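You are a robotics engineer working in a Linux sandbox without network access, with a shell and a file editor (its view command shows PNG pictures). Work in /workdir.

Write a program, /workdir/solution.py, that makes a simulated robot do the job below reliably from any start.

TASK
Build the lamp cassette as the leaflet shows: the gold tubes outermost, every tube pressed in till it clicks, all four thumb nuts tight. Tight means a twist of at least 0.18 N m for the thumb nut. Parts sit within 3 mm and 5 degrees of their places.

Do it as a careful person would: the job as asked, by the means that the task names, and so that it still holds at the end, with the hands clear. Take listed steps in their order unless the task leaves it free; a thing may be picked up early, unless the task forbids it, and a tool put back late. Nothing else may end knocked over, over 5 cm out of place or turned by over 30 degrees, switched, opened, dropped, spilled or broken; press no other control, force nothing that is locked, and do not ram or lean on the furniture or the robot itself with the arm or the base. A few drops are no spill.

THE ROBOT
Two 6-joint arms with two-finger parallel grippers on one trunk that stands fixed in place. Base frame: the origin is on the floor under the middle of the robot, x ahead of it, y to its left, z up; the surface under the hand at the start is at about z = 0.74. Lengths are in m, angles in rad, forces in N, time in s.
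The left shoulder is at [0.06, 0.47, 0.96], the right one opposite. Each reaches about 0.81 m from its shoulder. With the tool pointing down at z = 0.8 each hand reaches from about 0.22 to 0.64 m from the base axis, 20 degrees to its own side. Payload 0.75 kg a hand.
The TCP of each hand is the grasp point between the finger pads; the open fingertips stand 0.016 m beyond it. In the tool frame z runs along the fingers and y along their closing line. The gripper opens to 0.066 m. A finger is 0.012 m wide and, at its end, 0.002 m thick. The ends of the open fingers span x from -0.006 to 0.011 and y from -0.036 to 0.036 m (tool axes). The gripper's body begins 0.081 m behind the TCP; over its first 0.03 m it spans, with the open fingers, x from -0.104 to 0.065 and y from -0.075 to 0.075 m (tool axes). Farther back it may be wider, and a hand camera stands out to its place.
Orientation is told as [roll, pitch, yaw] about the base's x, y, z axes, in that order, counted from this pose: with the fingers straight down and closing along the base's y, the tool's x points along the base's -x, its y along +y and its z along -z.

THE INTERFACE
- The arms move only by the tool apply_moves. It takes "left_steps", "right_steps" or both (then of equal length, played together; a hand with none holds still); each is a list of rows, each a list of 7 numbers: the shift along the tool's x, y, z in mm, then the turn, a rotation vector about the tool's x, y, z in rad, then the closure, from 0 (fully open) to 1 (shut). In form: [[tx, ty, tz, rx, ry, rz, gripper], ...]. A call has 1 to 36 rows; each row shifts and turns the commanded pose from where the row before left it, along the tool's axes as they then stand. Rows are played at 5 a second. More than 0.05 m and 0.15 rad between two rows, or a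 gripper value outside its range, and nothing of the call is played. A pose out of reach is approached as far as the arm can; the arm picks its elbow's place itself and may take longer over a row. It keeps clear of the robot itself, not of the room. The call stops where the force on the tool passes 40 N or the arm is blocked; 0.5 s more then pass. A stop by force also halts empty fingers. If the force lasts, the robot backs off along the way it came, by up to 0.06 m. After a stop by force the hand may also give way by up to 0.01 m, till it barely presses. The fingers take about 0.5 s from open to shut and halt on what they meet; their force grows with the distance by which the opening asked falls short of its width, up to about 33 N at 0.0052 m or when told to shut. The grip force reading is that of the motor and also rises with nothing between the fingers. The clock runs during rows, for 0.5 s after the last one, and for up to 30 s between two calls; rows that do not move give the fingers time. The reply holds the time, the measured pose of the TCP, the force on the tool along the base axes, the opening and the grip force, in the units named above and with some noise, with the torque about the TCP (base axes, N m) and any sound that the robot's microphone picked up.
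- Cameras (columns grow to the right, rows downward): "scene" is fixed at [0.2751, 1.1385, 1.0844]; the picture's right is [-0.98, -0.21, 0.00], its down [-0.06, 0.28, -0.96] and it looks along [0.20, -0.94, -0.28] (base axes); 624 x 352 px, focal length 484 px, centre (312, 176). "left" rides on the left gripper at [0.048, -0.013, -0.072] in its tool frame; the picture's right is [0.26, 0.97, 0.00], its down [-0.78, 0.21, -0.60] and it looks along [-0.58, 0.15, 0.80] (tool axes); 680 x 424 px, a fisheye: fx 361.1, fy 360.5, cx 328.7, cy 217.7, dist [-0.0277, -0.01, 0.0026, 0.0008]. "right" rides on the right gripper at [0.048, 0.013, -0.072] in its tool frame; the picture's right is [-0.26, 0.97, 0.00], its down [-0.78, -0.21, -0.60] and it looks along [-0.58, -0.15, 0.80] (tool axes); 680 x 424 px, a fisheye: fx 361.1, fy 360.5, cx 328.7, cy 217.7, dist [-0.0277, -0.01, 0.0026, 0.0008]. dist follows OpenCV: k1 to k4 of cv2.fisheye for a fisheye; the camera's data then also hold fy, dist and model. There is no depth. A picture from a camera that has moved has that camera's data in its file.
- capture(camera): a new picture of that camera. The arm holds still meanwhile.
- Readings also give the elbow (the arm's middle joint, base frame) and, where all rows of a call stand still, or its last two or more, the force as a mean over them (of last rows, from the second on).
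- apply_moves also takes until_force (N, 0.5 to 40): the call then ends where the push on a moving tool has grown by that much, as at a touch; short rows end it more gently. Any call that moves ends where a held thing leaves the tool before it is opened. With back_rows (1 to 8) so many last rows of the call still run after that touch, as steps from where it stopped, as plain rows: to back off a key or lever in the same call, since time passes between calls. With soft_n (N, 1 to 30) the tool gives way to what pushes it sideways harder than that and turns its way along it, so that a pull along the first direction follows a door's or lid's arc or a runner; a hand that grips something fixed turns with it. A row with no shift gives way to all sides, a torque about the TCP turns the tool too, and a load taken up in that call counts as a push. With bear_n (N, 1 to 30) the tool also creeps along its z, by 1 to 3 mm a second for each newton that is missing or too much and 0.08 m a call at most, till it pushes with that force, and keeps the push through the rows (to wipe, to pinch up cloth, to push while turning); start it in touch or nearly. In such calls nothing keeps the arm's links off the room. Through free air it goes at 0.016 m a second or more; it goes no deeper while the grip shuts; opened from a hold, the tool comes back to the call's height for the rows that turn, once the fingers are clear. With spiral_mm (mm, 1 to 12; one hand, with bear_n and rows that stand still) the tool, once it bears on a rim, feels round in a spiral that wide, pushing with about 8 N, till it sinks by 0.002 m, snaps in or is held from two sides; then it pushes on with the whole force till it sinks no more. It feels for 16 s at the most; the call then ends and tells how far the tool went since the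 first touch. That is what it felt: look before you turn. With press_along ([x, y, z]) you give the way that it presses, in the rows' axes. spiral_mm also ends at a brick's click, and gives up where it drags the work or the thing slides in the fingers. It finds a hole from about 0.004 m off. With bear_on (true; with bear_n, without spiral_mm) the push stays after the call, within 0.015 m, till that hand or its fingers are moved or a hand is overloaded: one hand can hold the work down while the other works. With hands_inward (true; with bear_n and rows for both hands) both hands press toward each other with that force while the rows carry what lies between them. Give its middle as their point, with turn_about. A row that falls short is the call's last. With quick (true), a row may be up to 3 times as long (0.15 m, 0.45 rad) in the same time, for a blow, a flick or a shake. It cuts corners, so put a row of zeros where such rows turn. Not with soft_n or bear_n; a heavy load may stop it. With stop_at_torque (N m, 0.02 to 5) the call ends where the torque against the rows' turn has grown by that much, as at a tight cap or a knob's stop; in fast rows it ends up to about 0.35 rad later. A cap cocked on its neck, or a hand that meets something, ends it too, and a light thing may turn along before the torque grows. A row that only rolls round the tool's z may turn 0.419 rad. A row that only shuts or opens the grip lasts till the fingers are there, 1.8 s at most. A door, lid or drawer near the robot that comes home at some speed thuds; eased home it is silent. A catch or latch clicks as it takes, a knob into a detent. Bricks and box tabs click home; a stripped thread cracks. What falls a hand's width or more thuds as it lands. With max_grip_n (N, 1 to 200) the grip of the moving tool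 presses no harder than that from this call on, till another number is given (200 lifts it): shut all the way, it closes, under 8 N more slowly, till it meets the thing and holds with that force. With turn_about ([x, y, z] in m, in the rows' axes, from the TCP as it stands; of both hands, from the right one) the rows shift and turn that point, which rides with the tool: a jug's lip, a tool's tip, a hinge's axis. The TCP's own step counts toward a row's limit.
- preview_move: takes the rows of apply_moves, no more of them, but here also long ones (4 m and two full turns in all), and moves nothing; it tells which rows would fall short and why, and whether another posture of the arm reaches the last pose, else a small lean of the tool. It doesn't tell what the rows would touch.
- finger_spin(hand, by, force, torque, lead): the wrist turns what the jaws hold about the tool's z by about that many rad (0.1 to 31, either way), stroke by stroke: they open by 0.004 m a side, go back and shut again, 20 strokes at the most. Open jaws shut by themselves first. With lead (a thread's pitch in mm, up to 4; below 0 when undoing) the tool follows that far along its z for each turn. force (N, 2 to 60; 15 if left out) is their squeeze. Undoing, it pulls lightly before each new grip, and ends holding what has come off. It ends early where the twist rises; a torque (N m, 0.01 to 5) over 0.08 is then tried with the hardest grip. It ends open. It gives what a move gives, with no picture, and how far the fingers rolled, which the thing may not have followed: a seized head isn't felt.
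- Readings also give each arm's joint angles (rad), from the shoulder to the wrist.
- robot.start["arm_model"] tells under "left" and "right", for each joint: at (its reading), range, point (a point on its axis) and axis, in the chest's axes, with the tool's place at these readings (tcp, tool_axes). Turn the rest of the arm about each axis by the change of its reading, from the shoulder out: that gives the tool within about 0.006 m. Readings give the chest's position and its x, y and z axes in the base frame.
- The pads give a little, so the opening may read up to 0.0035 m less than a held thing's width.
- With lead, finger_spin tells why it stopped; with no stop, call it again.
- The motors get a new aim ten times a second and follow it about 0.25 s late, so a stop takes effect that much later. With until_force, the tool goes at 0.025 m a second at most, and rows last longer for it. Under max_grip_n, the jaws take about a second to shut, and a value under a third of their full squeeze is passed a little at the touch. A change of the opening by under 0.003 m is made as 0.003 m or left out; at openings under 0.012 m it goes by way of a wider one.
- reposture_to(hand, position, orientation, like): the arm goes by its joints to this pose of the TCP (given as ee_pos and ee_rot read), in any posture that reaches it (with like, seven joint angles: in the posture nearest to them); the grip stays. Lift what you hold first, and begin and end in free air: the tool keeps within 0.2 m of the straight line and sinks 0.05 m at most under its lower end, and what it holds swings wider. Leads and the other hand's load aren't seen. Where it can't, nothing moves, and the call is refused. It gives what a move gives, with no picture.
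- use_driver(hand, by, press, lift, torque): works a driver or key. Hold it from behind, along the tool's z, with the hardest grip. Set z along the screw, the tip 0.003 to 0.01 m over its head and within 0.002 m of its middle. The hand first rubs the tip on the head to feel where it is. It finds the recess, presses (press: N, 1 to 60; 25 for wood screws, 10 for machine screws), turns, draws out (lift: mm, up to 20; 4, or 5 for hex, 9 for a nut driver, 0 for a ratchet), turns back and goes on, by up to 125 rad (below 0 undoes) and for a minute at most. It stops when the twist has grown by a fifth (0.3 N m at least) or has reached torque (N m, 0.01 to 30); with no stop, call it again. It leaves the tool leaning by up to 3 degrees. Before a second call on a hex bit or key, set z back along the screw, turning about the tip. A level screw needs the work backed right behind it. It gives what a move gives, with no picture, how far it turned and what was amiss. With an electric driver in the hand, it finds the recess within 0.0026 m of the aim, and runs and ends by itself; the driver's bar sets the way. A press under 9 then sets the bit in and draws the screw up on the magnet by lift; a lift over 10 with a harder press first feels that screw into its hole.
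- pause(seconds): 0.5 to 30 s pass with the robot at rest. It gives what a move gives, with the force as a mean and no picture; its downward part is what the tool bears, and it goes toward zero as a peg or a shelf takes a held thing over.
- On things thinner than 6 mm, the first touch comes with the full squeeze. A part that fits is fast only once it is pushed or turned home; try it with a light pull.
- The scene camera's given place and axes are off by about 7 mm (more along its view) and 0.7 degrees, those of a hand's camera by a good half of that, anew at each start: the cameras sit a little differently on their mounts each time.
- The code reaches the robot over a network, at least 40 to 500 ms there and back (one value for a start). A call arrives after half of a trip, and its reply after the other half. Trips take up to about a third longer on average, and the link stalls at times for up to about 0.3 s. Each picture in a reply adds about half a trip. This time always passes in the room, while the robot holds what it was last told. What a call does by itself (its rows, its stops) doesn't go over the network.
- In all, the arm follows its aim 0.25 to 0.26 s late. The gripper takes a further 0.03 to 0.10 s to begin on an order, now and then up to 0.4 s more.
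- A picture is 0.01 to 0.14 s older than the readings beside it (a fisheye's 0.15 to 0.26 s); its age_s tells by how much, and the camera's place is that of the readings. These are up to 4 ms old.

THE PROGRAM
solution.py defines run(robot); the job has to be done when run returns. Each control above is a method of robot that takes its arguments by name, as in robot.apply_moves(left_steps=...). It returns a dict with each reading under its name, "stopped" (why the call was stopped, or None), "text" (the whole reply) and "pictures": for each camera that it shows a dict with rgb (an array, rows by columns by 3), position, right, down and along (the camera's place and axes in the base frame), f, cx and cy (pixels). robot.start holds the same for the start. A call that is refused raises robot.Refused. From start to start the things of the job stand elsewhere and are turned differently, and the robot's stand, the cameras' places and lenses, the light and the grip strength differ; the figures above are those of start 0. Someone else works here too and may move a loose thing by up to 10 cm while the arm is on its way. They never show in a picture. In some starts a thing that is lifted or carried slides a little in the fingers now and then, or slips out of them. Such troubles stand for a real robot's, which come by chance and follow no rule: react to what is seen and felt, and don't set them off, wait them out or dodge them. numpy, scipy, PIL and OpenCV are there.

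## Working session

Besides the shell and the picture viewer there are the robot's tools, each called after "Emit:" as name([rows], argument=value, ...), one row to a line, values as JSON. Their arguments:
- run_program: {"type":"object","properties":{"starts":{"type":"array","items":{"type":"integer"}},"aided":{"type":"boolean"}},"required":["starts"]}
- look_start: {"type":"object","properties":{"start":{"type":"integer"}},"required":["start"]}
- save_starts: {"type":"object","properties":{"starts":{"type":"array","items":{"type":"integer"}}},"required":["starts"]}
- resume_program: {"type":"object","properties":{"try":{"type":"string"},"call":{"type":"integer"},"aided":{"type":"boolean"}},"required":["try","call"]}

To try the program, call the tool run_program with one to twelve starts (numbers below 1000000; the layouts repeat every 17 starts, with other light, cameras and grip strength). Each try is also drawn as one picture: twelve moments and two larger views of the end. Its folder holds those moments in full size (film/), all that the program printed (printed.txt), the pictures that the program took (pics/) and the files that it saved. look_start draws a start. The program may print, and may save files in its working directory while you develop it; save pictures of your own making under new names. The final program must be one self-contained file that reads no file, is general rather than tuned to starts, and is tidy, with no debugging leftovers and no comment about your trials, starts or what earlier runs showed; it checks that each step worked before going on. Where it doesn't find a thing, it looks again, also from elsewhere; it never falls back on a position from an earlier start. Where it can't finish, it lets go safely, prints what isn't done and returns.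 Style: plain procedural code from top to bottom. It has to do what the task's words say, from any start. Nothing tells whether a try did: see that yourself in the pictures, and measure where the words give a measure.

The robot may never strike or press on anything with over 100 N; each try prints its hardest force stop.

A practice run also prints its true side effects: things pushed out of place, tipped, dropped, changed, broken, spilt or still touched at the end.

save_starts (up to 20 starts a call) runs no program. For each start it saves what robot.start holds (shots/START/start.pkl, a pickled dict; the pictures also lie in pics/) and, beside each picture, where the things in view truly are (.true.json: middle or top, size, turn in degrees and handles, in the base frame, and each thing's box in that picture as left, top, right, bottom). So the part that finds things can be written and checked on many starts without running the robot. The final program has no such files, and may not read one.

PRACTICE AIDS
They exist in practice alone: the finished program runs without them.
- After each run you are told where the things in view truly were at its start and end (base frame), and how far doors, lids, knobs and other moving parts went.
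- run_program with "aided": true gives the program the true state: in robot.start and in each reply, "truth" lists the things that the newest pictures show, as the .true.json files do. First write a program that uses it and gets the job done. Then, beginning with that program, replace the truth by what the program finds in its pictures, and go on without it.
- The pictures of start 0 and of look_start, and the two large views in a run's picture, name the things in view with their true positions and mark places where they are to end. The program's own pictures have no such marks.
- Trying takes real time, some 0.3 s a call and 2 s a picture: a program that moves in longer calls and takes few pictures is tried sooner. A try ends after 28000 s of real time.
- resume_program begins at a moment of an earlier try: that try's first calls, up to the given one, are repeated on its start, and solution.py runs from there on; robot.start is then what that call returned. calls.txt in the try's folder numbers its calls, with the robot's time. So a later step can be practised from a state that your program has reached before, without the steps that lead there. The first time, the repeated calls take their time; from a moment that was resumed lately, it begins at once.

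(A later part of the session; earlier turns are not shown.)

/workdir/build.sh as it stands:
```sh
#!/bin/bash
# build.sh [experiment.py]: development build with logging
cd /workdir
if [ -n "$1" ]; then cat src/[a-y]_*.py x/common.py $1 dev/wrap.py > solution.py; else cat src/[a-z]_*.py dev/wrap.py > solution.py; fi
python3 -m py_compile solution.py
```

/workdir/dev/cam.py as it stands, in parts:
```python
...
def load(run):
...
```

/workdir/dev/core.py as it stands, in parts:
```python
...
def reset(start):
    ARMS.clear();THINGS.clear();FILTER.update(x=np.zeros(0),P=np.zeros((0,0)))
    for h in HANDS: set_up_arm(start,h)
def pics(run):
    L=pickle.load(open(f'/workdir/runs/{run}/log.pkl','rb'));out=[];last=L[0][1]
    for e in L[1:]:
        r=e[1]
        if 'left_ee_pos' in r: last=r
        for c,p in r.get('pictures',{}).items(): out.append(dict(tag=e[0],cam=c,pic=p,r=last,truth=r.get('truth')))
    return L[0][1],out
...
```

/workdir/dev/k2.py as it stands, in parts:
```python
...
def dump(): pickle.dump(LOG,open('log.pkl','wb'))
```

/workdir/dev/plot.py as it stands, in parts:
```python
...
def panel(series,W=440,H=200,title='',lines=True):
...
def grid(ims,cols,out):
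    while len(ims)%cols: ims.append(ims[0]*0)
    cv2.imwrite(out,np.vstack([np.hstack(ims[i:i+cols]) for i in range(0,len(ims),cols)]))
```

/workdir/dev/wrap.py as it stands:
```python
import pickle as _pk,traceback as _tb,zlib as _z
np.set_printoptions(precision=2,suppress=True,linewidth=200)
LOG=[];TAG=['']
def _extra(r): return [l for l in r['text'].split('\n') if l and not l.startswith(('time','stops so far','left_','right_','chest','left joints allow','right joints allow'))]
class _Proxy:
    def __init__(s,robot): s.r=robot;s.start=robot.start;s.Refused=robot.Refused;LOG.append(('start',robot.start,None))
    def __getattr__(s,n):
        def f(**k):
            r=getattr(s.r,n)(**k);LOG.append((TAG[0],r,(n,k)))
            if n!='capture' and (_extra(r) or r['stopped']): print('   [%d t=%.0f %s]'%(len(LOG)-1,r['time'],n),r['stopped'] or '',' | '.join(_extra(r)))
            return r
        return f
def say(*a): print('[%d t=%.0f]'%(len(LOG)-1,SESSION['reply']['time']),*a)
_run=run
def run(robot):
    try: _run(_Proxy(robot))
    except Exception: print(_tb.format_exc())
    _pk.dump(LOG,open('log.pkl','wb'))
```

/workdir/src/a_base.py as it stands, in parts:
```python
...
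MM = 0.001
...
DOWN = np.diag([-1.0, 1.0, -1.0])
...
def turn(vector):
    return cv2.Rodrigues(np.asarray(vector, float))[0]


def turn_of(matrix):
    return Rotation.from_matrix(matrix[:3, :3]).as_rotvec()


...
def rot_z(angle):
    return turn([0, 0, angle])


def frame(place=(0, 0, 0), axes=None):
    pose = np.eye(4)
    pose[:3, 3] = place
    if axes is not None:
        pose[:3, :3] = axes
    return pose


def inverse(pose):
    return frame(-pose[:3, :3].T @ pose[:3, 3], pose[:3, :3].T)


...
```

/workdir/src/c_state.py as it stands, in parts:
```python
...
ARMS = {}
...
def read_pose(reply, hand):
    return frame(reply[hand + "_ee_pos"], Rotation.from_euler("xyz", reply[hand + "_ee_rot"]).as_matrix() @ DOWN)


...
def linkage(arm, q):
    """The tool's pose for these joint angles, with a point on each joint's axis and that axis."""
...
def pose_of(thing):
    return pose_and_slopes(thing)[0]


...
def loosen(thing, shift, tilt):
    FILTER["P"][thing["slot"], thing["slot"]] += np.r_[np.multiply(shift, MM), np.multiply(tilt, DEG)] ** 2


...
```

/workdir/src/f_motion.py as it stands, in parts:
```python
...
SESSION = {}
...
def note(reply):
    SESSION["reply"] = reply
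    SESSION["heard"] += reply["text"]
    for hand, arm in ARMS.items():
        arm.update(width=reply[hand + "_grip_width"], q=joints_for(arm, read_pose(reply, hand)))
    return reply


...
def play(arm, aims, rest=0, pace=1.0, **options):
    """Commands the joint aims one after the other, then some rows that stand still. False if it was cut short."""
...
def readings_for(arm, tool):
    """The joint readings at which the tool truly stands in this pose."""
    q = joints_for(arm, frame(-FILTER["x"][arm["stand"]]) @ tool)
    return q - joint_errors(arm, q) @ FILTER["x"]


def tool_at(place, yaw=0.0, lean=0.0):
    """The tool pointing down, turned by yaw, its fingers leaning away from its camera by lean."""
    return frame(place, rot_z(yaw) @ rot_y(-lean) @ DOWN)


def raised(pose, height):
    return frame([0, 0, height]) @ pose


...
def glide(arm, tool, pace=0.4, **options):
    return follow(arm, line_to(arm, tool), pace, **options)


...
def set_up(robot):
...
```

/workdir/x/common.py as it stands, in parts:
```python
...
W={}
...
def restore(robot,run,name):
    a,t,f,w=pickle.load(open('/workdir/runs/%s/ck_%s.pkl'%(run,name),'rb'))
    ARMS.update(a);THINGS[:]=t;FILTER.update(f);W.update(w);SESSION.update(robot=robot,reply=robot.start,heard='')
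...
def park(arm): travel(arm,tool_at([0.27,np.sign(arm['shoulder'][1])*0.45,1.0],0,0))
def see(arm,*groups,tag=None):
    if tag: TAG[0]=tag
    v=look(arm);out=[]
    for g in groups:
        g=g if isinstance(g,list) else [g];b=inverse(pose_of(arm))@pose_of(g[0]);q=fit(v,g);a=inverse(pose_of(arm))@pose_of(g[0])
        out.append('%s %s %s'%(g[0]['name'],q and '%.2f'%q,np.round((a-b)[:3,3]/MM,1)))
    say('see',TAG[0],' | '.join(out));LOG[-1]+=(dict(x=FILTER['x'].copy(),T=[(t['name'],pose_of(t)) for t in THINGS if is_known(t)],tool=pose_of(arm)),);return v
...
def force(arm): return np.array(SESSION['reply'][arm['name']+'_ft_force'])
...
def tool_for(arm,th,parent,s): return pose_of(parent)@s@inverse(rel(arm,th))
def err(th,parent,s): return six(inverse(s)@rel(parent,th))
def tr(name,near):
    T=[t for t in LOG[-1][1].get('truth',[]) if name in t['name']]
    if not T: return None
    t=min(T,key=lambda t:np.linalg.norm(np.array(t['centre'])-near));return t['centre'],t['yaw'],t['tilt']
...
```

View /workdir/v/s.png

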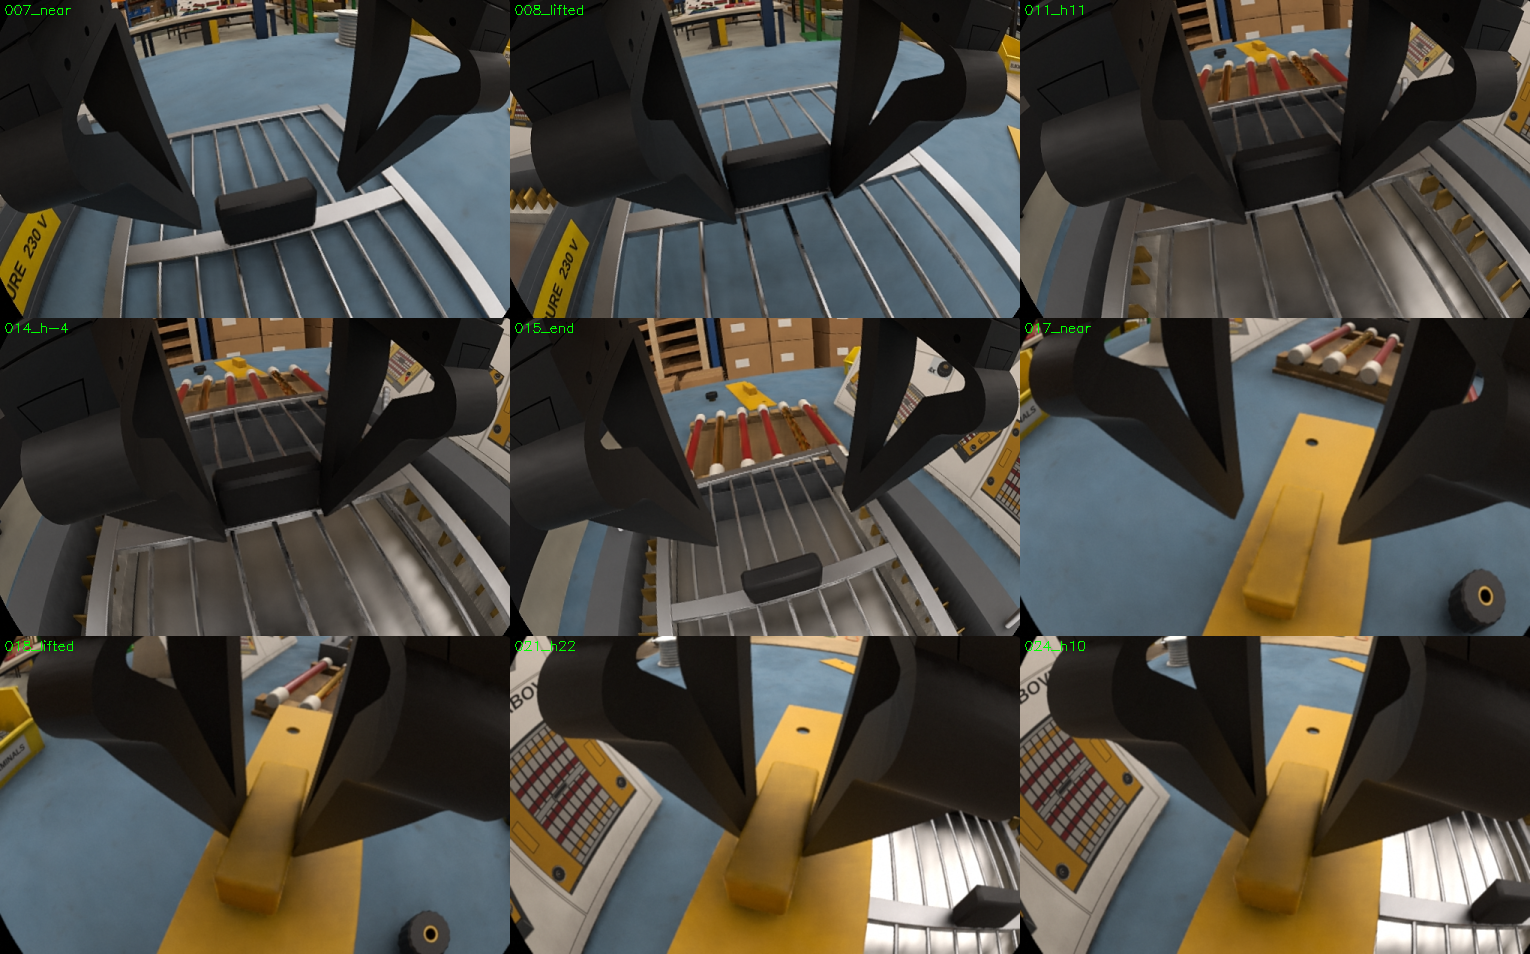

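```bash
cd /workdir && cat > x/noise.py <<'E'
def run(robot):
    set_up(robot);L=ARMS['left'];park(ARMS['right']);rec=[]
    q0=readings_for(L,tool_at([0.42,0.2,0.93]))
    d=np.array([1,1,-1,1,1,1.]);
    for name,step,rows,rest,n in (('a',4,1,0,40),('b',4,1,2,30),('c',4,4,0,30),('d',1,1,0,60),('e',0.2,1,0,40)):
        play(L,[q0-d*0.2,q0-d*0.12,q0-d*0.09,q0-d*0.08],1)
        for i in range(n):
            play(L,[L['aim']+d*step*1e-3*(k+1)/rows for k in range(rows)],rest);rec.append((name,L['aim'],L['q'],SESSION['reply']['time'],force(L)))
    pickle.dump(rec,open('rec.pkl','wb'))
E
./build.sh x/noise.py
```

```text
(no output)
```

Emit:
run_program(starts=[16], aided=true)

```text
start 16: the program ran to its end; ended at 226 s after 206 calls; force stops 0; side effects: none; picture: runs/013_start16/film.png
truly, at the start (base frame, m): cassette housing middle [0.399, 0.074, 0.771], turned -1.0 degrees; wire guard middle [0.446, -0.159, 0.753], turned -83.0 degrees; end cover middle [0.454, 0.577, 0.75], turned 7.0 degrees; end cover middle [0.43, -0.389, 0.75], turned -128.0 degrees; gold quartz tube middle [0.379, 0.324, 0.761], turned -96.0 degrees; ruby quartz tube middle [0.345, 0.327, 0.761], turned -96.0 degrees; ruby quartz tube middle [0.413, 0.321, 0.761], turned -96.0 degrees; ruby quartz tube middle [0.514, 0.311, 0.761], turned -96.0 degrees; ruby quartz tube middle [0.447, 0.318, 0.761], turned -96.0 degrees; gold quartz tube middle [0.481, 0.314, 0.761], turned -96.0 degrees; thumb nut middle [0.266, 0.442, 0.749], turned -104.0 degrees; thumb nut middle [0.376, 0.578, 0.749], turned -103.0 degrees; thumb nut middle [0.267, 0.494, 0.749], turned 154.0 degrees; thumb nut middle [0.247, 0.254, 0.749], turned 47.0 degrees; lamp cradle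 middle [0.431, 0.319, 0.749], turned -96.0 degrees; cassette leaflet middle [0.697, 0.222, 0.873], turned -87.0 degrees
truly, at the end (base frame, m): cassette housing middle [0.399, 0.074, 0.771], turned -1.0 degrees; wire guard middle [0.446, -0.159, 0.753], turned -83.0 degrees; end cover middle [0.454, 0.577, 0.75], turned 7.0 degrees; end cover middle [0.43, -0.389, 0.75], turned -128.0 degrees; gold quartz tube middle [0.379, 0.324, 0.761], turned -96.0 degrees; ruby quartz tube middle [0.345, 0.327, 0.761], turned -96.0 degrees; ruby quartz tube middle [0.413, 0.321, 0.761], turned -96.0 degrees; ruby quartz tube middle [0.514, 0.311, 0.761], turned -96.0 degrees; ruby quartz tube middle [0.447, 0.318, 0.761], turned -96.0 degrees; gold quartz tube middle [0.481, 0.314, 0.761], turned -96.0 degrees; thumb nut middle [0.266, 0.442, 0.749], turned -104.0 degrees; thumb nut middle [0.376, 0.578, 0.749], turned -103.0 degrees; thumb nut middle [0.267, 0.494, 0.749], turned 154.0 degrees; thumb nut middle [0.247, 0.254, 0.749], turned 47.0 degrees; lamp cradle middle [0.431, 0.319, 0.749], turned -96.0 degrees; cassette leaflet middle [0.697, 0.222, 0.873], turned -87.0 degrees
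```

```bash
cd /workdir && cat dev/plot.py
```

```text
import cv2,numpy as np
def panel(series,W=440,H=200,title='',lines=True):
    im=np.full((H,W,3),255,np.uint8)
    X=np.concatenate([np.asarray(s[0],float) for s in series]);Y=np.concatenate([np.asarray(s[1],float) for s in series])
    x0,x1,y0,y1=X.min(),X.max()+1e-9,Y.min(),Y.max()+1e-9
    f=lambda x,y:(int(35+(x-x0)/(x1-x0)*(W-40)),int(H-15-(y-y0)/(y1-y0)*(H-30)))
    st=10**np.floor(np.log10((y1-y0)/2));st*=5 if (y1-y0)/st>12 else 2 if (y1-y0)/st>6 else 1
    for y in np.arange(np.ceil(y0/st)*st,y1,st):
        cv2.line(im,f(x0,y),f(x1,y),(220,220,220));cv2.putText(im,'%g'%round(y,6),(1,f(x0,y)[1]+3),0,0.33,(0,0,0))
    for (x,y),c in zip(series,[(200,0,0),(0,0,220),(0,150,0),(0,150,200),(150,0,150),(0,0,0)]):
        P=[f(a,b) for a,b in zip(x,y)]
        if lines: cv2.polylines(im,[np.array(P)],False,c,1,cv2.LINE_AA)
        for p in P: cv2.circle(im,p,2,c,-1)
    cv2.putText(im,'%s   x %.3g..%.3g'%(title,x0,x1),(40,11),0,0.38,(0,0,0))
    return im
def grid(ims,cols,out):
    while len(ims)%cols: ims.append(ims[0]*0)
    cv2.imwrite(out,np.vstack([np.hstack(ims[i:i+cols]) for i in range(0,len(ims),cols)]))
```

```bash
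cd /workdir && cat > dev/n1.py <<'E'
exec(open('/workdir/dev/core.py').read());from plot import *
R=pickle.load(open('runs/013_start16/rec.pkl','rb'));st,_=pics('013_start16');reset(st);L=ARMS['left'];ims=[]
for n in 'abcde':
    r=[x for x in R if x[0]==n];t=np.array([x[3] for x in r]);lag=np.array([x[2]-x[1] for x in r])*1e3
    m=lag.mean(0);c=[]
    for x in r:
        a=linkage(L,x[1]+m*1e-3)[0];b=linkage(L,x[2])[0];c.append(np.r_[(b-a)[:3,3]*1e3,turn_of(b@inverse(a))*1e3])
    c=np.array(c);print(n,'mean',m,'sd',lag.std(0),'cart sd',c.std(0),'diff sd',np.diff(c,axis=0).std(0))
    ims+=[panel([(t,lag[:,j]) for j in range(3)],400,190,n+' big'),panel([(t,lag[:,j]) for j in range(3,6)],400,190,n+' wrist'),panel([(t,c[:,j]) for j in range(3)],400,190,'pos'),panel([(t,c[:,j]) for j in range(3,6)],400,190,'rot')]
grid(ims,4,'v/s.png')
E
python3 dev/n1.py
```

```text
a mean [-2.47 -0.92 13.55 -1.65 -6.57 -1.65] sd [1.39 2.   2.44 2.75 2.74 2.08] cart sd [0.33 0.42 0.45 2.8  2.17 2.47] diff sd [0.39 0.42 0.55 4.48 2.53 3.32]
b mean [-1.75 -0.79 13.78 -2.49 -7.08 -0.19] sd [1.13 1.79 2.46 2.59 3.04 2.49] cart sd [0.29 0.33 0.43 2.76 2.08 2.52] diff sd [0.36 0.34 0.51 4.68 2.61 3.28]
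c mean [-1.56  0.08  9.65 -2.34 -3.43  0.18] sd [1.27 2.11 4.77 2.53 4.18 2.71] cart sd [0.59 0.64 0.86 3.   2.42 2.98] diff sd [0.46 0.52 0.59 4.28 3.36 3.14]
d mean [-1.7   1.95  6.34  0.16 -0.16  1.56] sd [1.26 2.33 5.26 2.49 3.96 2.97] cart sd [0.69 0.67 0.84 2.7  2.23 2.17] diff sd [0.34 0.49 0.37 2.79 1.65 1.95]
e mean [-0.08  2.78  1.05  2.05  3.08  4.84] sd [0.61 0.52 0.92 2.56 2.06 1.88] cart sd [0.49 0.52 0.15 2.49 1.84 1.47] diff sd [0.16 0.34 0.12 1.39 1.   0.93]
```

View /workdir/v/s.png

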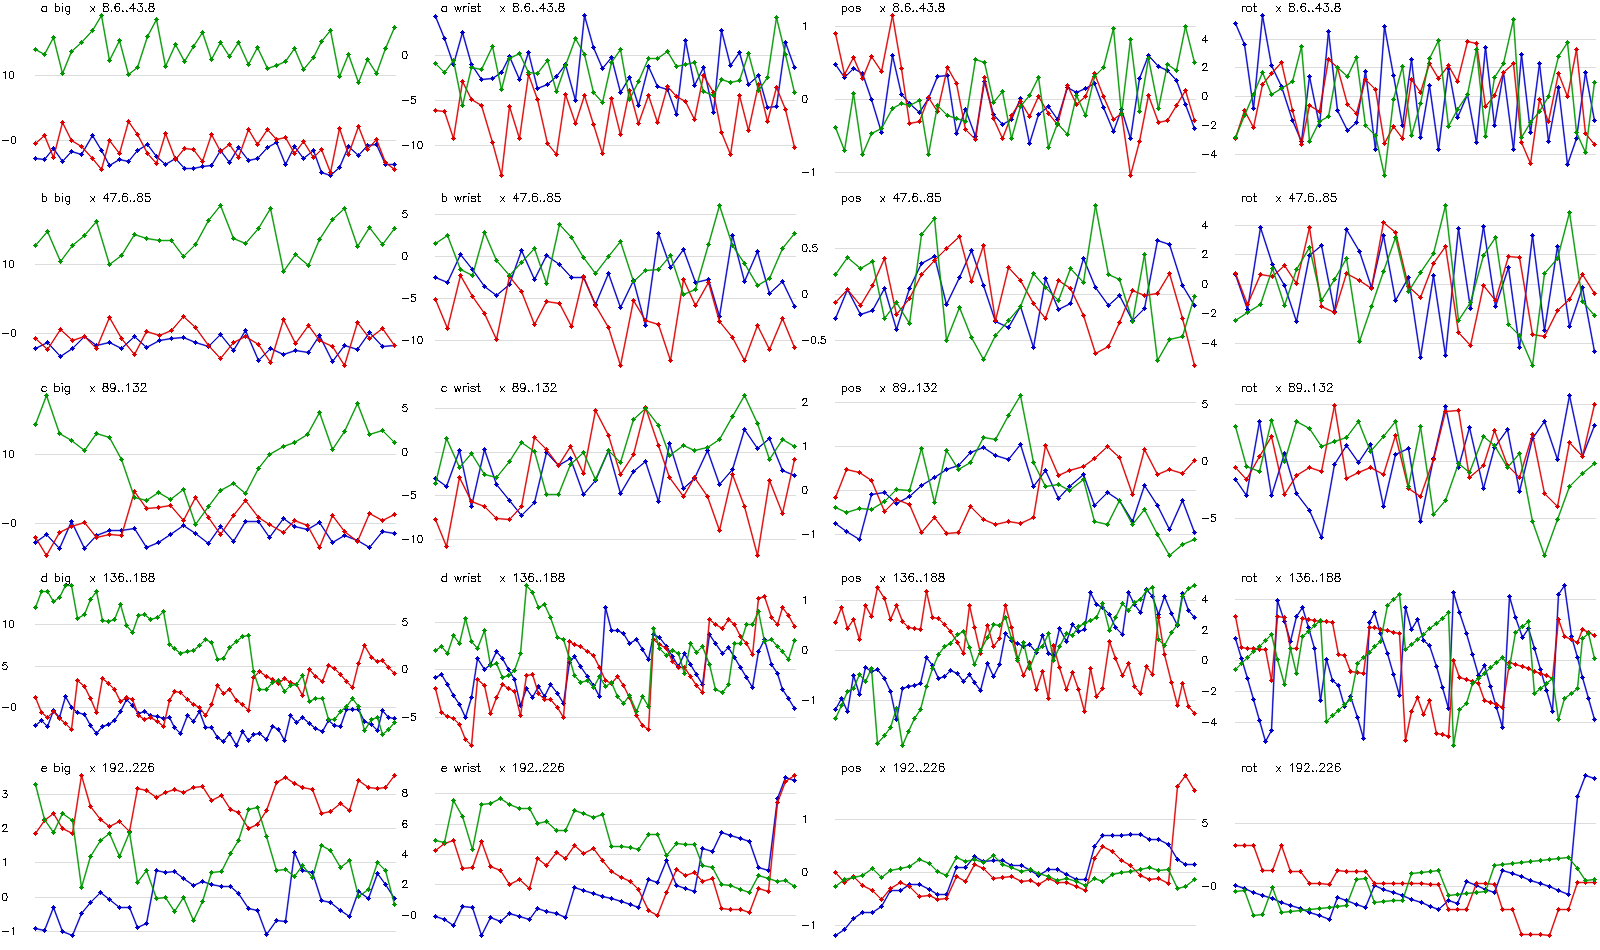

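```bash
cd /workdir && cat > dev/n2.py <<'E'
exec(open('/workdir/dev/core.py').read());from plot import *
G=pickle.load(open('runs/013_start16/log.pkl','rb'));st=G[0][1];reset(st);L=ARMS['left']
print(st['left_ee_pos'],st['left_ee_rot'])
eul=lambda T:Rotation.from_matrix(T[:3,:3]@DOWN.T).as_euler('xyz')
ims=[]
for nm,T in (('meas',read_pose(st,'left')),('down',frame(read_pose(st,'left')[:3,3],DOWN))):
    D=[]
    for e in G[1:]:
        rows=e[2][1].get('left_steps')
        if not rows: continue
        for r in rows: T=T@frame(np.array(r[:3])*MM,turn(r[3:6]))
        M=read_pose(e[1],'left');D.append(np.r_[T[:3,3],eul(T),M[:3,3],eul(M),len(rows)])
    D=np.array(D);D=D[np.r_[1:41,42:72,73:103,104:164]]
    for j in (3,4,5): 
        y=(D[:,6+j]-D[:,j])*1e3
        ims.append(panel([((D[:,j]*1e3)%10,y)],500,220,nm+' rot %d'%j,False))
    for j in (0,1,2):
        y=(D[:,6+j]-D[:,j])*1e3;from scipy.ndimage import uniform_filter1d as u
        ims.append(panel([((D[:,j]*1e3)%1,y-u(y,9))],500,220,nm+' pos %d'%j,False))
grid(ims,3,'v/s.png')
E
python3 dev/n2.py
```

```text
[0.3694, 0.3378, 1.0592] [0.005, 0.009, -0.002]
```

View /workdir/v/s.png

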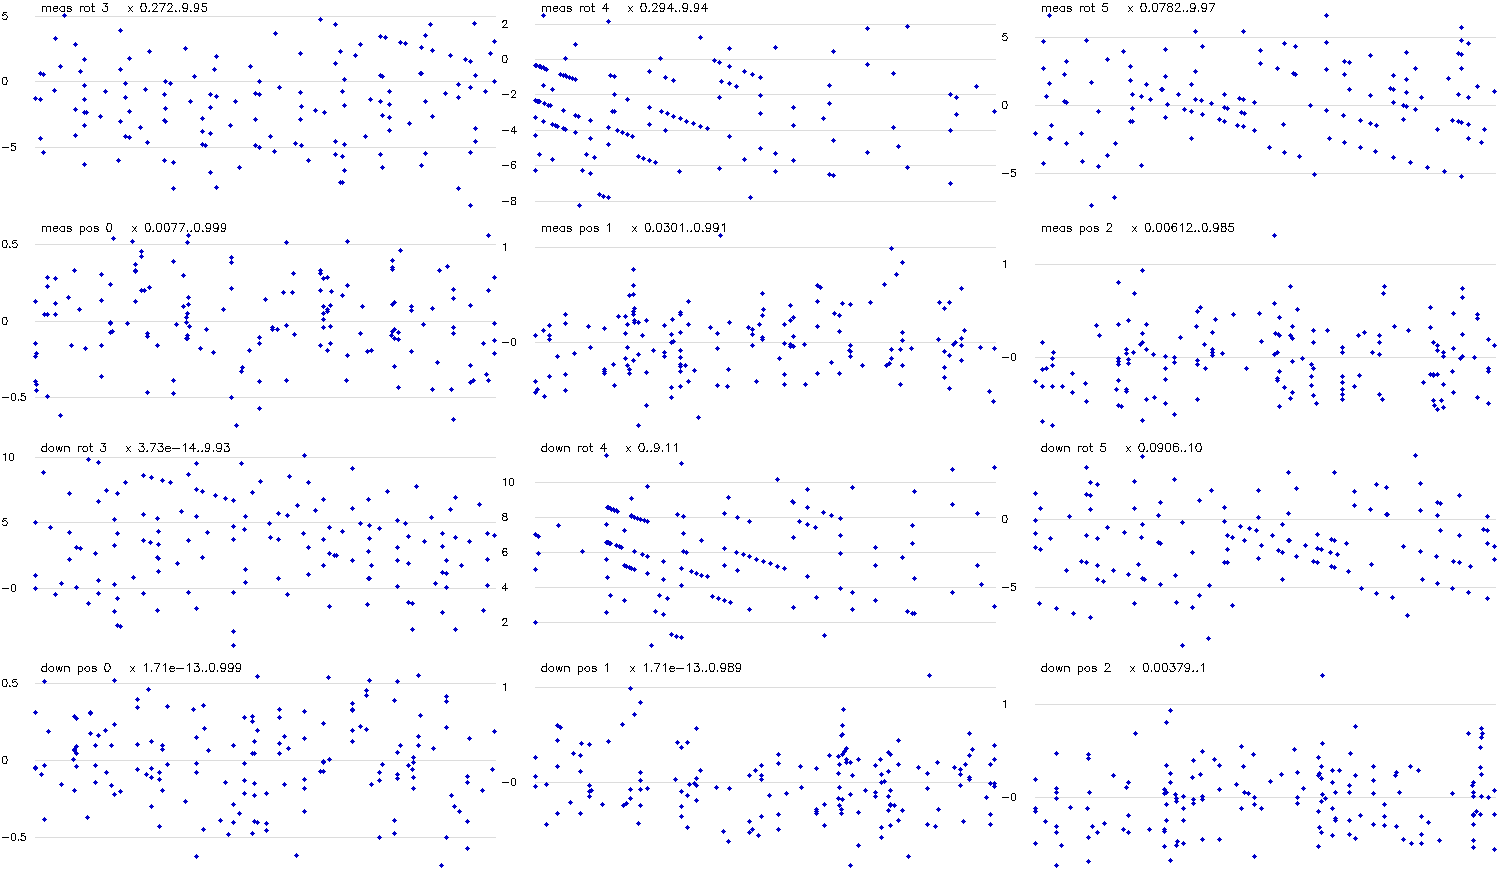

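```bash
cd /workdir && cat >> dev/n2.py <<'E'
np.set_printoptions(precision=1)
for d in D[100:145]: print(d[:6]*1e3,d[6:12]*1e3)
for j in (3,4,5):
    y=(D[:,6+j]-D[:,j]);y-=y.mean();P=np.arange(3,20,0.01)*1e-3
    a=np.abs(np.exp(2j*np.pi*D[:,j][None]/P[:,None])@y)/len(y)*2e3;k=np.argsort(-a)[:4];print(j,P[k]*1e3,a[k],y.std()*1e3)
E
python3 dev/n2.py
```

```text
[0.3694, 0.3378, 1.0592] [0.005, 0.009, -0.002]
[ 384.2  164.7  939.3 -108.2   -8.6   26.8] [ 381.1  166.   939.1 -101.     0.    23. ]
[ 384.6  165.2  939.1 -106.8   -8.6   26.5] [ 381.8  166.7  939.2 -101.    -2.    23. ]
[ 385.1  165.6  938.9 -105.5   -8.6   26.1] [ 382.   166.7  939.3 -101.    -2.    23. ]
[ 385.6  166.   938.7 -104.1   -8.6   25.7] [ 383.2  167.3  939.2 -101.    -2.    23. ]
[ 386.1  166.4  938.6 -102.7   -8.6   25.3] [ 383.3  167.3  939.3 -101.    -2.    23. ]
[ 386.5  166.8  938.4 -101.4   -8.6   25. ] [ 384.3  168.4  939.  -101.    -2.    23. ]
[ 387.   167.2  938.2 -100.    -8.6   24.6] [384.7 168.6 939.1 -99.   -4.   23. ]
[387.5 167.7 938.1 -98.6  -8.6  24.2] [385.2 169.6 937.4 -89.    0.   21. ]
[387.9 168.1 937.9 -97.3  -8.6  23.9] [385.5 169.8 937.4 -89.    0.   19. ]
[388.4 168.5 937.7 -95.9  -8.5  23.5] [385.7 169.8 937.4 -89.   -2.   21. ]
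[388.9 168.9 937.5 -94.5  -8.5  23.1] [385.6 170.5 937.6 -86.   -2.   19. ]
[389.4 169.3 937.4 -93.1  -8.5  22.7] [386.7 170.6 936.7 -84.    0.   21. ]
[389.8 169.8 937.2 -91.8  -8.5  22.4] [387.2 170.9 936.8 -84.    0.   21. ]
[390.3 170.2 937.  -90.4  -8.5  22. ] [387.7 171.3 936.9 -84.    0.   21. ]
[390.8 170.6 936.9 -89.   -8.4  21.6] [388.2 171.7 936.9 -86.    0.   21. ]
[391.2 171.  936.7 -87.7  -8.4  21.3] [389.2 172.9 937.2 -82.    0.   14. ]
[391.7 171.5 936.5 -86.3  -8.4  20.9] [389.5 172.8 937.4 -82.    0.   14. ]
[392.2 171.9 936.3 -84.9  -8.3  20.6] [389.7 173.2 937.5 -81.   -2.   14. ]
[392.6 172.3 936.2 -83.5  -8.3  20.2] [390.2 173.5 937.5 -81.   -2.   14. ]
[393.1 172.8 936.  -82.2  -8.2  19.8] [390.8 173.8 937.4 -79.   -3.   14. ]
[393.5 173.2 935.8 -80.8  -8.2  19.5] [391.2 174.  937.4 -79.   -3.   16. ]
[394.  173.6 935.7 -79.4  -8.1  19.1] [391.5 174.2 937.3 -79.   -3.   16. ]
[394.5 174.1 935.5 -78.1  -8.1  18.7] [392.1 175.6 936.8 -70.    0.   16. ]
[394.9 174.5 935.3 -76.7  -8.   18.4] [392.4 175.6 936.3 -68.    0.   16. ]
[395.4 174.9 935.2 -75.3  -8.   18. ] [392.7 175.5 936.4 -68.    0.   16. ]
[395.9 175.4 935.  -73.9  -7.9  17.7] [393.7 176.5 936.5 -68.    0.   18. ]
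[396.3 175.8 934.8 -72.6  -7.8  17.3] [393.9 176.5 936.6 -68.    0.   18. ]
[396.8 176.2 934.6 -71.2  -7.8  17. ] [394.6 177.1 936.4 -68.    0.   18. ]
[397.2 176.7 934.5 -69.8  -7.7  16.6] [395.7 178.2 936.4 -61.   -7.   14. ]
[397.7 177.1 934.3 -68.5  -7.6  16.3] [396.  178.2 935.8 -61.   -5.   14. ]
[398.2 177.5 934.1 -67.1  -7.5  15.9] [396.4 178.  935.2 -59.   -4.   14. ]
[398.6 178.  934.  -65.7  -7.5  15.6] [396.8 178.1 935.4 -59.   -5.   14. ]
[399.1 178.4 933.8 -64.3  -7.4  15.2] [397.3 178.8 934.7 -58.   -4.   14. ]
[399.5 178.9 933.6 -63.   -7.3  14.9] [397.6 178.7 934.9 -58.   -6.   14. ]
[400.  179.3 933.5 -61.6  -7.2  14.5] [398.4 179.5 934.8 -58.   -6.   14. ]
[400.5 179.7 933.3 -60.2  -7.1  14.2] [398.5 179.4 934.9 -58.   -6.   14. ]
[400.9 180.2 933.1 -58.8  -7.   13.8] [398.9 180.9 934.2 -49.   -1.    5. ]
[401.4 180.6 933.  -57.5  -6.9  13.5] [399.9 180.9 934.3 -49.   -2.    7. ]
[401.8 181.1 932.8 -56.1  -6.8  13.1] [400.1 180.9 934.4 -49.   -2.    7. ]
[402.3 181.5 932.6 -54.7  -6.7  12.8] [400.9 181.7 934.2 -49.   -2.    8. ]
[402.7 182.  932.5 -53.4  -6.6  12.5] [401.2 181.8 934.2 -49.   -2.    8. ]
[403.2 182.4 932.3 -52.   -6.5  12.1] [401.7 181.8 934.1 -47.   -3.    8. ]
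[403.6 182.9 932.1 -50.6  -6.4  11.8] [402.9 183.1 934.  -47.   -3.    8. ]
[404.1 183.3 932.  -49.3  -6.2  11.4] [403.1 183.  933.9 -47.   -3.    8. ]
[404.5 183.8 931.8 -47.9  -6.1  11.1] [403.5 183.6 934.  -47.   -3.    8. ]
3 [5.4 5.4 5.4 5.4] [1.5 1.5 1.5 1.5] 3.248951815168787
4 [3.6 3.6 3.6 3.6] [1.  1.  1.  0.9] 2.221440497753992
5 [6.5 6.5 6.5 6.5] [1. 1. 1. 1.] 2.800095785571703
```

```bash
cd /workdir && cat > x/noise.py <<'E'
def run(robot):
    set_up(robot);L=ARMS['left'];park(ARMS['right']);rec=[]
    q0=readings_for(L,tool_at([0.42,0.3,0.93]));play(L,[q0],1)
    for name,row,n in (('rz1',[0,0,0,0,0,0.001],40),('rz3',[0,0,0,0,0,0.003],25),('rz7',[0,0,0,0,0,0.007],20),('rz13',[0,0,0,0,0,0.013],20),('rz1+y2',[0,2,0,0,0,0.001],30),('y.2',[0,0.2,0,0,0,0],40),('y.2rz30',[0,0.2,0,0,0,-0.03],30)):
        for i in range(n):
            r=robot.apply_moves(left_steps=[row+[0]]);rec.append((name,row,r['left_ee_pos'],r['left_ee_rot'],r['left_joint angles']))
    pickle.dump(rec,open('rec.pkl','wb'))
E
./build.sh x/noise.py
```

```text
(no output)
```

Emit:
run_program(starts=[16], aided=true)

```text
start 16: the program ran to its end; ended at 190 s after 207 calls; force stops 0; side effects: none; picture: runs/014_start16/film.png
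truly, at the start (base frame, m): cassette housing middle [0.399, 0.074, 0.771], turned -1.0 degrees; wire guard middle [0.446, -0.159, 0.753], turned -83.0 degrees; end cover middle [0.454, 0.577, 0.75], turned 7.0 degrees; end cover middle [0.43, -0.389, 0.75], turned -128.0 degrees; gold quartz tube middle [0.379, 0.324, 0.761], turned -96.0 degrees; ruby quartz tube middle [0.345, 0.327, 0.761], turned -96.0 degrees; ruby quartz tube middle [0.413, 0.321, 0.761], turned -96.0 degrees; ruby quartz tube middle [0.514, 0.311, 0.761], turned -96.0 degrees; ruby quartz tube middle [0.447, 0.318, 0.761], turned -96.0 degrees; gold quartz tube middle [0.481, 0.314, 0.761], turned -96.0 degrees; thumb nut middle [0.266, 0.442, 0.749], turned -104.0 degrees; thumb nut middle [0.376, 0.578, 0.749], turned -103.0 degrees; thumb nut middle [0.267, 0.494, 0.749], turned 154.0 degrees; thumb nut middle [0.247, 0.254, 0.749], turned 47.0 degrees; lamp cradle middle [0.431, 0.319, 0.749], turned -96.0 degrees; cassette leaflet middle [0.697, 0.222, 0.873], turned -87.0 degrees
truly, at the end (base frame, m): cassette housing middle [0.399, 0.074, 0.771], turned -1.0 degrees; wire guard middle [0.446, -0.159, 0.753], turned -83.0 degrees; end cover middle [0.454, 0.577, 0.75], turned 7.0 degrees; end cover middle [0.43, -0.389, 0.75], turned -128.0 degrees; gold quartz tube middle [0.379, 0.324, 0.761], turned -96.0 degrees; ruby quartz tube middle [0.345, 0.327, 0.761], turned -96.0 degrees; ruby quartz tube middle [0.413, 0.321, 0.761], turned -96.0 degrees; ruby quartz tube middle [0.514, 0.311, 0.761], turned -96.0 degrees; ruby quartz tube middle [0.447, 0.318, 0.761], turned -96.0 degrees; gold quartz tube middle [0.481, 0.314, 0.761], turned -96.0 degrees; thumb nut middle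 [0.266, 0.442, 0.749], turned -104.0 degrees; thumb nut middle [0.376, 0.578, 0.749], turned -103.0 degrees; thumb nut middle [0.267, 0.494, 0.749], turned 154.0 degrees; thumb nut middle [0.247, 0.254, 0.749], turned 47.0 degrees; lamp cradle middle [0.431, 0.319, 0.749], turned -96.0 degrees; cassette leaflet middle [0.697, 0.222, 0.873], turned -87.0 degrees
```

```bash
cd /workdir && python3 - <<'E'
import pickle,numpy as np
np.set_printoptions(precision=1,suppress=True,linewidth=250)
R=pickle.load(open('runs/014_start16/rec.pkl','rb'))
for n in dict.fromkeys(r[0] for r in R):
    r=[x for x in R if x[0]==n];p=np.array([x[2] for x in r])*1e3;e=np.array([x[3] for x in r])*1e3;q=np.array([x[4] for x in r])*1e3
    print(n);print(' dyaw',np.diff(e[:,2]).round().astype(int));print(' dq6',np.diff(q[:,6]).round().astype(int))
    if 'y' in n: print(' dq0',np.diff(q[:,0]).round().astype(int));print(' dx',np.diff(p[:,0]));print(' dy',np.diff(p[:,1]));print(' roll',e[:,0].round().astype(int))
E
```

```text
rz1
 dyaw [ 0  0  1  0  0  0 -4  0  0  0  0 -2 -3  0  0  0  0 -5  0  0  0 -6  0  0  0 -3  0 -2  0  0 -3  0  0  0  0 -7  0  0  0]
 dq6 [ 0  0  0  0  1  0 -5  0  0  0  0  0 -3  0  0  0  0 -4  0  0  0 -5  0  0  0 -4  0 -1  0  0 -4  0  0  0  0 -7  0  0  0]
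rz3
 dyaw [  1  -6   0   0  -7  -5   0   0  -9  -5   0   0 -10   1  -7   0   0  -3  -9   0   0 -10   0  -2]
 dq6 [  0  -5   0   0  -7  -6   0   0  -8  -5   0   0 -11  -2  -7   0   0   0  -8   0   0 -13   0   0]
rz7
 dyaw [-18   0  -8  -6  -8  -9  -4  -8  -9  -3  -9  -7  -6  -8  -9  -3  -9 -11  -5]
 dq6 [-19   0  -7  -3  -9 -12   0  -9 -12  -2  -9  -5  -5  -9 -12  -2  -9 -14   0]
rz13
 dyaw [ -9  -9 -16 -19 -10  -2 -19 -16  -7 -14 -15 -14 -14 -14  -7 -12 -16 -12 -15]
 dq6 [ -7 -10 -16 -19 -11  -1 -19 -18  -5 -14 -16 -14 -14 -14  -7 -12 -16 -12 -14]
rz1+y2
 dyaw [ 0  0  0  0 -9  2  0  0 -2  0  0  0 -7  0  0  0  0  0 -8  0  0  0  1  0  0 -1 -9  0  0]
 dq6 [ -5  -6  -3  -7 -12  -5  -6  -3  -7  -5  -4  -5  -9  -5  -4  -7  -5  -2 -15  -5  -7  -4  -5  -4  -5  -5 -14  -5  -6]
 dq0 [-7 -6 -3 -7 -4 -7 -3 -5 -6 -5 -5 -5 -2 -3 -6 -5 -5 -4 -7 -5 -5 -4 -7 -5 -3 -4 -5 -5 -7]
 dx [ 1.   0.9  0.9  0.9 -0.1  1.2  1.   1.   0.9  1.5  0.5  1.2  0.6  0.9  1.   0.8  1.4  0.5  2.   1.3  1.1  0.6  1.1  1.3  0.8  1.3  1.3  1.1  0.9]
 dy [2.4 1.9 1.6 2.4 1.6 1.9 1.3 1.8 1.8 2.  1.4 2.2 0.9 1.7 1.8 2.2 1.9 1.1 2.5 1.1 2.4 0.9 3.  1.1 1.2 1.6 1.9 1.7 2.4]
 roll [0 0 0 0 0 0 0 0 0 0 0 0 0 2 4 4 4 3 3 3 3 3 3 3 3 2 2 2 2 2]
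y.2
 dyaw [ 0  0  0 -2  2  0  0 -2  0  2  0 -2  0  0  0  0  0  0  0  0  0  0  0  0  0  0  0  0  0  0  0  0  0  0  0  0  0  0  0]
 dq6 [ 0  0 -1  0 -2  0  0  0  0  0  0 -2  0  0 -2  0  0 -3  0  0  0  0  0  0  0 -2  0 -2  0  0  0  0 -1  0 -2  0  0 -2  0]
 dq0 [ 0  0 -2  0  0 -2  0  0  0  0  0 -2  0  0  0 -1  0 -2  0  0 -2  0  0  0  0  0  0 -2  0  0 -1  0 -2  0  0  0  0 -2  0]
 dx [0.2 0.2 0.2 0.2 0.2 0.1 0.1 0.1 0.1 0.1 0.1 0.2 0.2 0.1 0.2 0.1 0.3 0.5 0.1 0.  0.1 0.  0.  0.1 0.  0.1 0.1 0.1 0.  0.1 0.  0.1 0.3 0.1 0.1 0.1 0.2 0.4 0.1]
 dy [0.  0.  0.4 0.1 0.  0.1 0.  0.3 0.  0.1 0.  0.3 0.2 0.  0.3 0.  0.1 0.9 0.  0.  0.  0.  0.1 0.  0.  0.2 0.  1.2 0.  0.1 0.  0.1 0.6 0.1 0.  0.  0.  0.7 0. ]
 roll [2 2 2 2 2 2 2 2 2 2 2 2 2 2 2 2 2 2 2 2 2 2 2 2 2 2 2 2 2 2 2 2 2 2 2 2 2 2 2 2]
y.2rz30
 dyaw [34 25 34 31 25 33 33 23 33 30 27 30 32 29 30 31 33 30 27 33 33 21 31 31 30 30 33 30 29]
 dq6 [33 25 34 32 24 30 33 21 35 28 28 29 30 30 29 30 33 30 24 34 33 21 31 32 27 28 34 29 30]
 dq0 [ 0  0 -2  0  0 -2  0  0  0  0 -2 -1  0  0 -2  0  0  0 -2  0  0  0 -2  0  0 -1  0  0  0]
 dx [ 0.1 -0.1  0.   0.1  0.1  0.4  0.   0.1  0.   0.1 -0.1  0.2  0.   0.   0.2  0.   0.1  0.   0.2  0.   0.1  0.   0.2 -0.1 -0.1  0.2  0.  -0.1 -0.1]
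 dy [0.  0.7 0.  0.  0.3 0.  0.  0.4 0.1 0.  0.7 0.5 0.  0.  0.5 0.  0.  0.1 0.4 0.1 0.  0.  0.6 0.  0.1 0.8 0.  0.1 0.1]
 roll [2 1 2 2 2 2 2 3 4 3 4 4 4 4 4 3 3 5 5 5 5 5 5 5 7 7 7 7 7 9]
```

```bash
cd /workdir && cat > x/noise.py <<'E'
def run(robot):
    set_up(robot);L=ARMS['left'];park(ARMS['right']);rec=[]
    T=tool_at([0.42,0.1,0.93]);q0=readings_for(L,T);play(L,[q0],1);T=linkage(L,q0)[0]
    def go(name,dy,drz,rest=0):
        nonlocal T
        N=frame([0,dy*MM,0])@T@frame([0,0,0],rot_z(drz*1e-3));s=inverse(T)@N;T=N
        r=robot.apply_moves(left_steps=[list(s[:3,3]/MM)+list(turn_of(s))+[0]]+[[0]*7]*rest);rec.append((name,drz,r['left_ee_pos'],r['left_ee_rot'],r['left_joint angles']))
    for s in (1,-1,1):
        for i in range(24): go('ramp',2.5,s)
    for a in (3,6,9):
        for i in range(10): go('alt%d'%a,5,a*(-1)**i)
    for i in range(3): go('back',-10,0)
    for i in range(30): go('ramp-',-5,2)
    for i in range(30): go('ramp-rest',-5,2,2)
    pickle.dump(rec,open('rec.pkl','wb'))
E
./build.sh x/noise.py
```

```text
(no output)
```

Emit:
run_program(starts=[16], aided=true)

```text
start 16: the program ran to its end; ended at 167 s after 167 calls; force stops 0; side effects: none; picture: runs/015_start16/film.png
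truly, at the start (base frame, m): cassette housing middle [0.399, 0.074, 0.771], turned -1.0 degrees; wire guard middle [0.446, -0.159, 0.753], turned -83.0 degrees; end cover middle [0.454, 0.577, 0.75], turned 7.0 degrees; end cover middle [0.43, -0.389, 0.75], turned -128.0 degrees; gold quartz tube middle [0.379, 0.324, 0.761], turned -96.0 degrees; ruby quartz tube middle [0.345, 0.327, 0.761], turned -96.0 degrees; ruby quartz tube middle [0.413, 0.321, 0.761], turned -96.0 degrees; ruby quartz tube middle [0.514, 0.311, 0.761], turned -96.0 degrees; ruby quartz tube middle [0.447, 0.318, 0.761], turned -96.0 degrees; gold quartz tube middle [0.481, 0.314, 0.761], turned -96.0 degrees; thumb nut middle [0.266, 0.442, 0.749], turned -104.0 degrees; thumb nut middle [0.376, 0.578, 0.749], turned -103.0 degrees; thumb nut middle [0.267, 0.494, 0.749], turned 154.0 degrees; thumb nut middle [0.247, 0.254, 0.749], turned 47.0 degrees; lamp cradle middle [0.431, 0.319, 0.749], turned -96.0 degrees; cassette leaflet middle [0.697, 0.222, 0.873], turned -87.0 degrees
truly, at the end (base frame, m): cassette housing middle [0.399, 0.074, 0.771], turned -1.0 degrees; wire guard middle [0.446, -0.159, 0.753], turned -83.0 degrees; end cover middle [0.454, 0.577, 0.75], turned 7.0 degrees; end cover middle [0.43, -0.389, 0.75], turned -128.0 degrees; gold quartz tube middle [0.379, 0.324, 0.761], turned -96.0 degrees; ruby quartz tube middle [0.345, 0.327, 0.761], turned -96.0 degrees; ruby quartz tube middle [0.413, 0.321, 0.761], turned -96.0 degrees; ruby quartz tube middle [0.514, 0.311, 0.761], turned -96.0 degrees; ruby quartz tube middle [0.447, 0.318, 0.761], turned -96.0 degrees; gold quartz tube middle [0.481, 0.314, 0.761], turned -96.0 degrees; thumb nut middle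 [0.266, 0.442, 0.749], turned -104.0 degrees; thumb nut middle [0.376, 0.578, 0.749], turned -103.0 degrees; thumb nut middle [0.267, 0.494, 0.749], turned 154.0 degrees; thumb nut middle [0.247, 0.254, 0.749], turned 47.0 degrees; lamp cradle middle [0.431, 0.319, 0.749], turned -96.0 degrees; cassette leaflet middle [0.697, 0.222, 0.873], turned -87.0 degrees
```

```bash
cd /workdir && python3 - <<'E'
import pickle,numpy as np
np.set_printoptions(precision=1,suppress=True,linewidth=300)
R=pickle.load(open('runs/015_start16/rec.pkl','rb'));c=-np.cumsum([r[1] for r in R]);R=[r+(k,) for r,k in zip(R,c)]
f=lambda v:' '.join('%3d'%round(x) for x in v)
for n in dict.fromkeys(r[0] for r in R):
    r=[x for x in R if x[0]==n];p=np.array([x[2] for x in r])*1e3;e=np.array([x[3] for x in r])*1e3;q=np.array([x[4] for x in r])*1e3
    print(n);print(' cmd ',f([x[5] for x in r]));print(' yaw ',f(e[:,2]));print(' roll',f(e[:,0]));print(' pit ',f(e[:,1]))
E
```

```text
ramp
 cmd   -1  -2  -3  -4  -5  -6  -7  -8  -9 -10 -11 -12 -13 -14 -15 -16 -17 -18 -19 -20 -21 -22 -23 -24 -23 -22 -21 -20 -19 -18 -17 -16 -15 -14 -13 -12 -11 -10  -9  -8  -7  -6  -5  -4  -3  -2  -1   0  -1  -2  -3  -4  -5  -6  -7  -8  -9 -10 -11 -12 -13 -14 -15 -16 -17 -18 -19 -20 -21 -22 -23 -24
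 yaw   -2  -2  -2  -3  -3  -4  -2 -11 -10 -10 -10 -10 -10 -10 -18 -18 -18 -18 -18 -18 -18 -28 -28 -28 -26 -26 -26 -26 -23 -19 -17 -17 -17 -17 -17 -17 -17 -17 -12  -7  -7  -7  -7  -9  -9  -7  -7  -7  -7  -7  -9  -7  -7  -7  -7  -7  -9  -9  -7 -16 -17 -17 -17 -16 -16 -16 -18 -18 -26 -26 -26 -26
 roll  12  16  21  26  30  35  35  35  37  37  35  35  35  35  30  30  30  30  30  30  30  30  30  30  28  28  28  28  26  26  24  24  24  24  24  24  24  24  28  28  28  28  28  26  26  26  26  26  26  26  26  26  24  24  24  24  24  24  23  21  21  19  19  19  19  19  19  19  17  17  17  17
 pit    7  11  16  21  24  32  32  31  33  33  33  33  33  33  28  28  29  29  29  29  29  31  31  31  32  32  32  32  30  28  28  28  28  28  28  28  28  28  28  28  28  28  30  28  28  28  28  28  28  28  28  28  28  28  28  28  28  28  28  28  32  32  32  32  32  30  31  31  31  30  30  30
alt3
 cmd  -27 -24 -27 -24 -27 -24 -27 -24 -27 -24
 yaw  -24 -26 -26 -25 -26 -26 -26 -26 -24 -26
 roll  16  15  15  14  14  14  12  12  12  12
 pit   31  30  30  30  31  30  30  30  31  31
alt6
 cmd  -30 -24 -30 -24 -30 -24 -30 -24 -30 -24
 yaw  -35 -26 -33 -28 -28 -28 -28 -28 -28 -28
 roll  10  10  10  10  10  10   8   8   8   7
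 pit   29  31  28  32  30  33  33  33  33  31
alt9
 cmd  -33 -24 -33 -24 -33 -24 -33 -24 -33 -24
 yaw  -37 -26 -35 -26 -35 -28 -38 -30 -38 -32
 roll   5   5   5   5   5   7   4   3   4   3
 pit   28  28  28  30  29  32  26  26  26  28
back
 cmd  -24 -24 -24
 yaw  -32 -32 -31
 roll   3   5   6
 pit   28  28  27
ramp-
 cmd  -26 -28 -30 -32 -34 -36 -38 -40 -42 -44 -46 -48 -50 -52 -54 -56 -58 -60 -62 -64 -66 -68 -70 -72 -74 -76 -78 -80 -82 -84
 yaw  -31 -32 -31 -31 -32 -40 -42 -40 -42 -42 -51 -51 -51 -51 -51 -60 -61 -59 -61 -61 -68 -70 -70 -70 -70 -77 -78 -79 -79 -82
 roll   5   5   5   3   4   4   4   4   3   3   3   3   3   3   5   5   6   5   5   5   5   5   5   5   6   3   4   3   3   5
 pit   23  21  17  14   9   9   9   9   9   9   7   7   9   9   9   9   9   9   9   9   9   7   7   8   9   9   5   7   7   7
ramp-rest
 cmd  -86 -88 -90 -92 -94 -96 -98 -100 -102 -104 -106 -108 -110 -112 -114 -116 -118 -120 -122 -124 -126 -128 -130 -132 -134 -136 -138 -140 -142 -144
 yaw  -87 -87 -87 -87 -94 -96 -94 -96 -97 -106 -104 -106 -106 -114 -115 -115 -115 -115 -115 -124 -124 -124 -124 -124 -131 -134 -134 -136 -136 -136
 roll   4   5   5   5   7   7   7   7   7   5   5   5   5   7   7   7   7   7   7  11   9   9   9   9  10   9   9   9   9   9
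 pit    7   7   7   7   9   9   9   7   9   5   3   3   3   4   5   5   5   5   5   7   3   2   2   3   7   3   3   3   3   5
```

```bash
cd /workdir && cat > x/cover2.py <<'E'
def run(robot):
    restore(robot,'012_start16','cover');L=ARMS['left'];H=W['housing'];C=W['covers'][0];s=W['s']
    for h in (0.018,0.015):
        glide(L,raised(tool_for(L,C,H,s),h),learn=False)
    see(L,H,C,tag='touch');say('err',err(C,H,s),force(L),tr('cover',pose_of(C)[:3,3]))
    down=list(pose_of(L)[:3,:3].T@[0,0,-1])
    r=note(robot.apply_moves(left_steps=[[0]*6+[1]]*3,bear_n=6,spiral_mm=4,press_along=down))
    loosen(C,(0.5,0.5,0.5),(2,2,0.5));see(L,H,C,tag='spiral');say('err',err(C,H,s),force(L),tr('cover',pose_of(C)[:3,3]))
    r=note(robot.apply_moves(left_steps=[[0]*6+[0.5]]*3));see(L,H,tag='open');say(force(L),tr('cover',pose_of(C)[:3,3]))
E
./build.sh x/cover2.py
```

```text
(no output)
```

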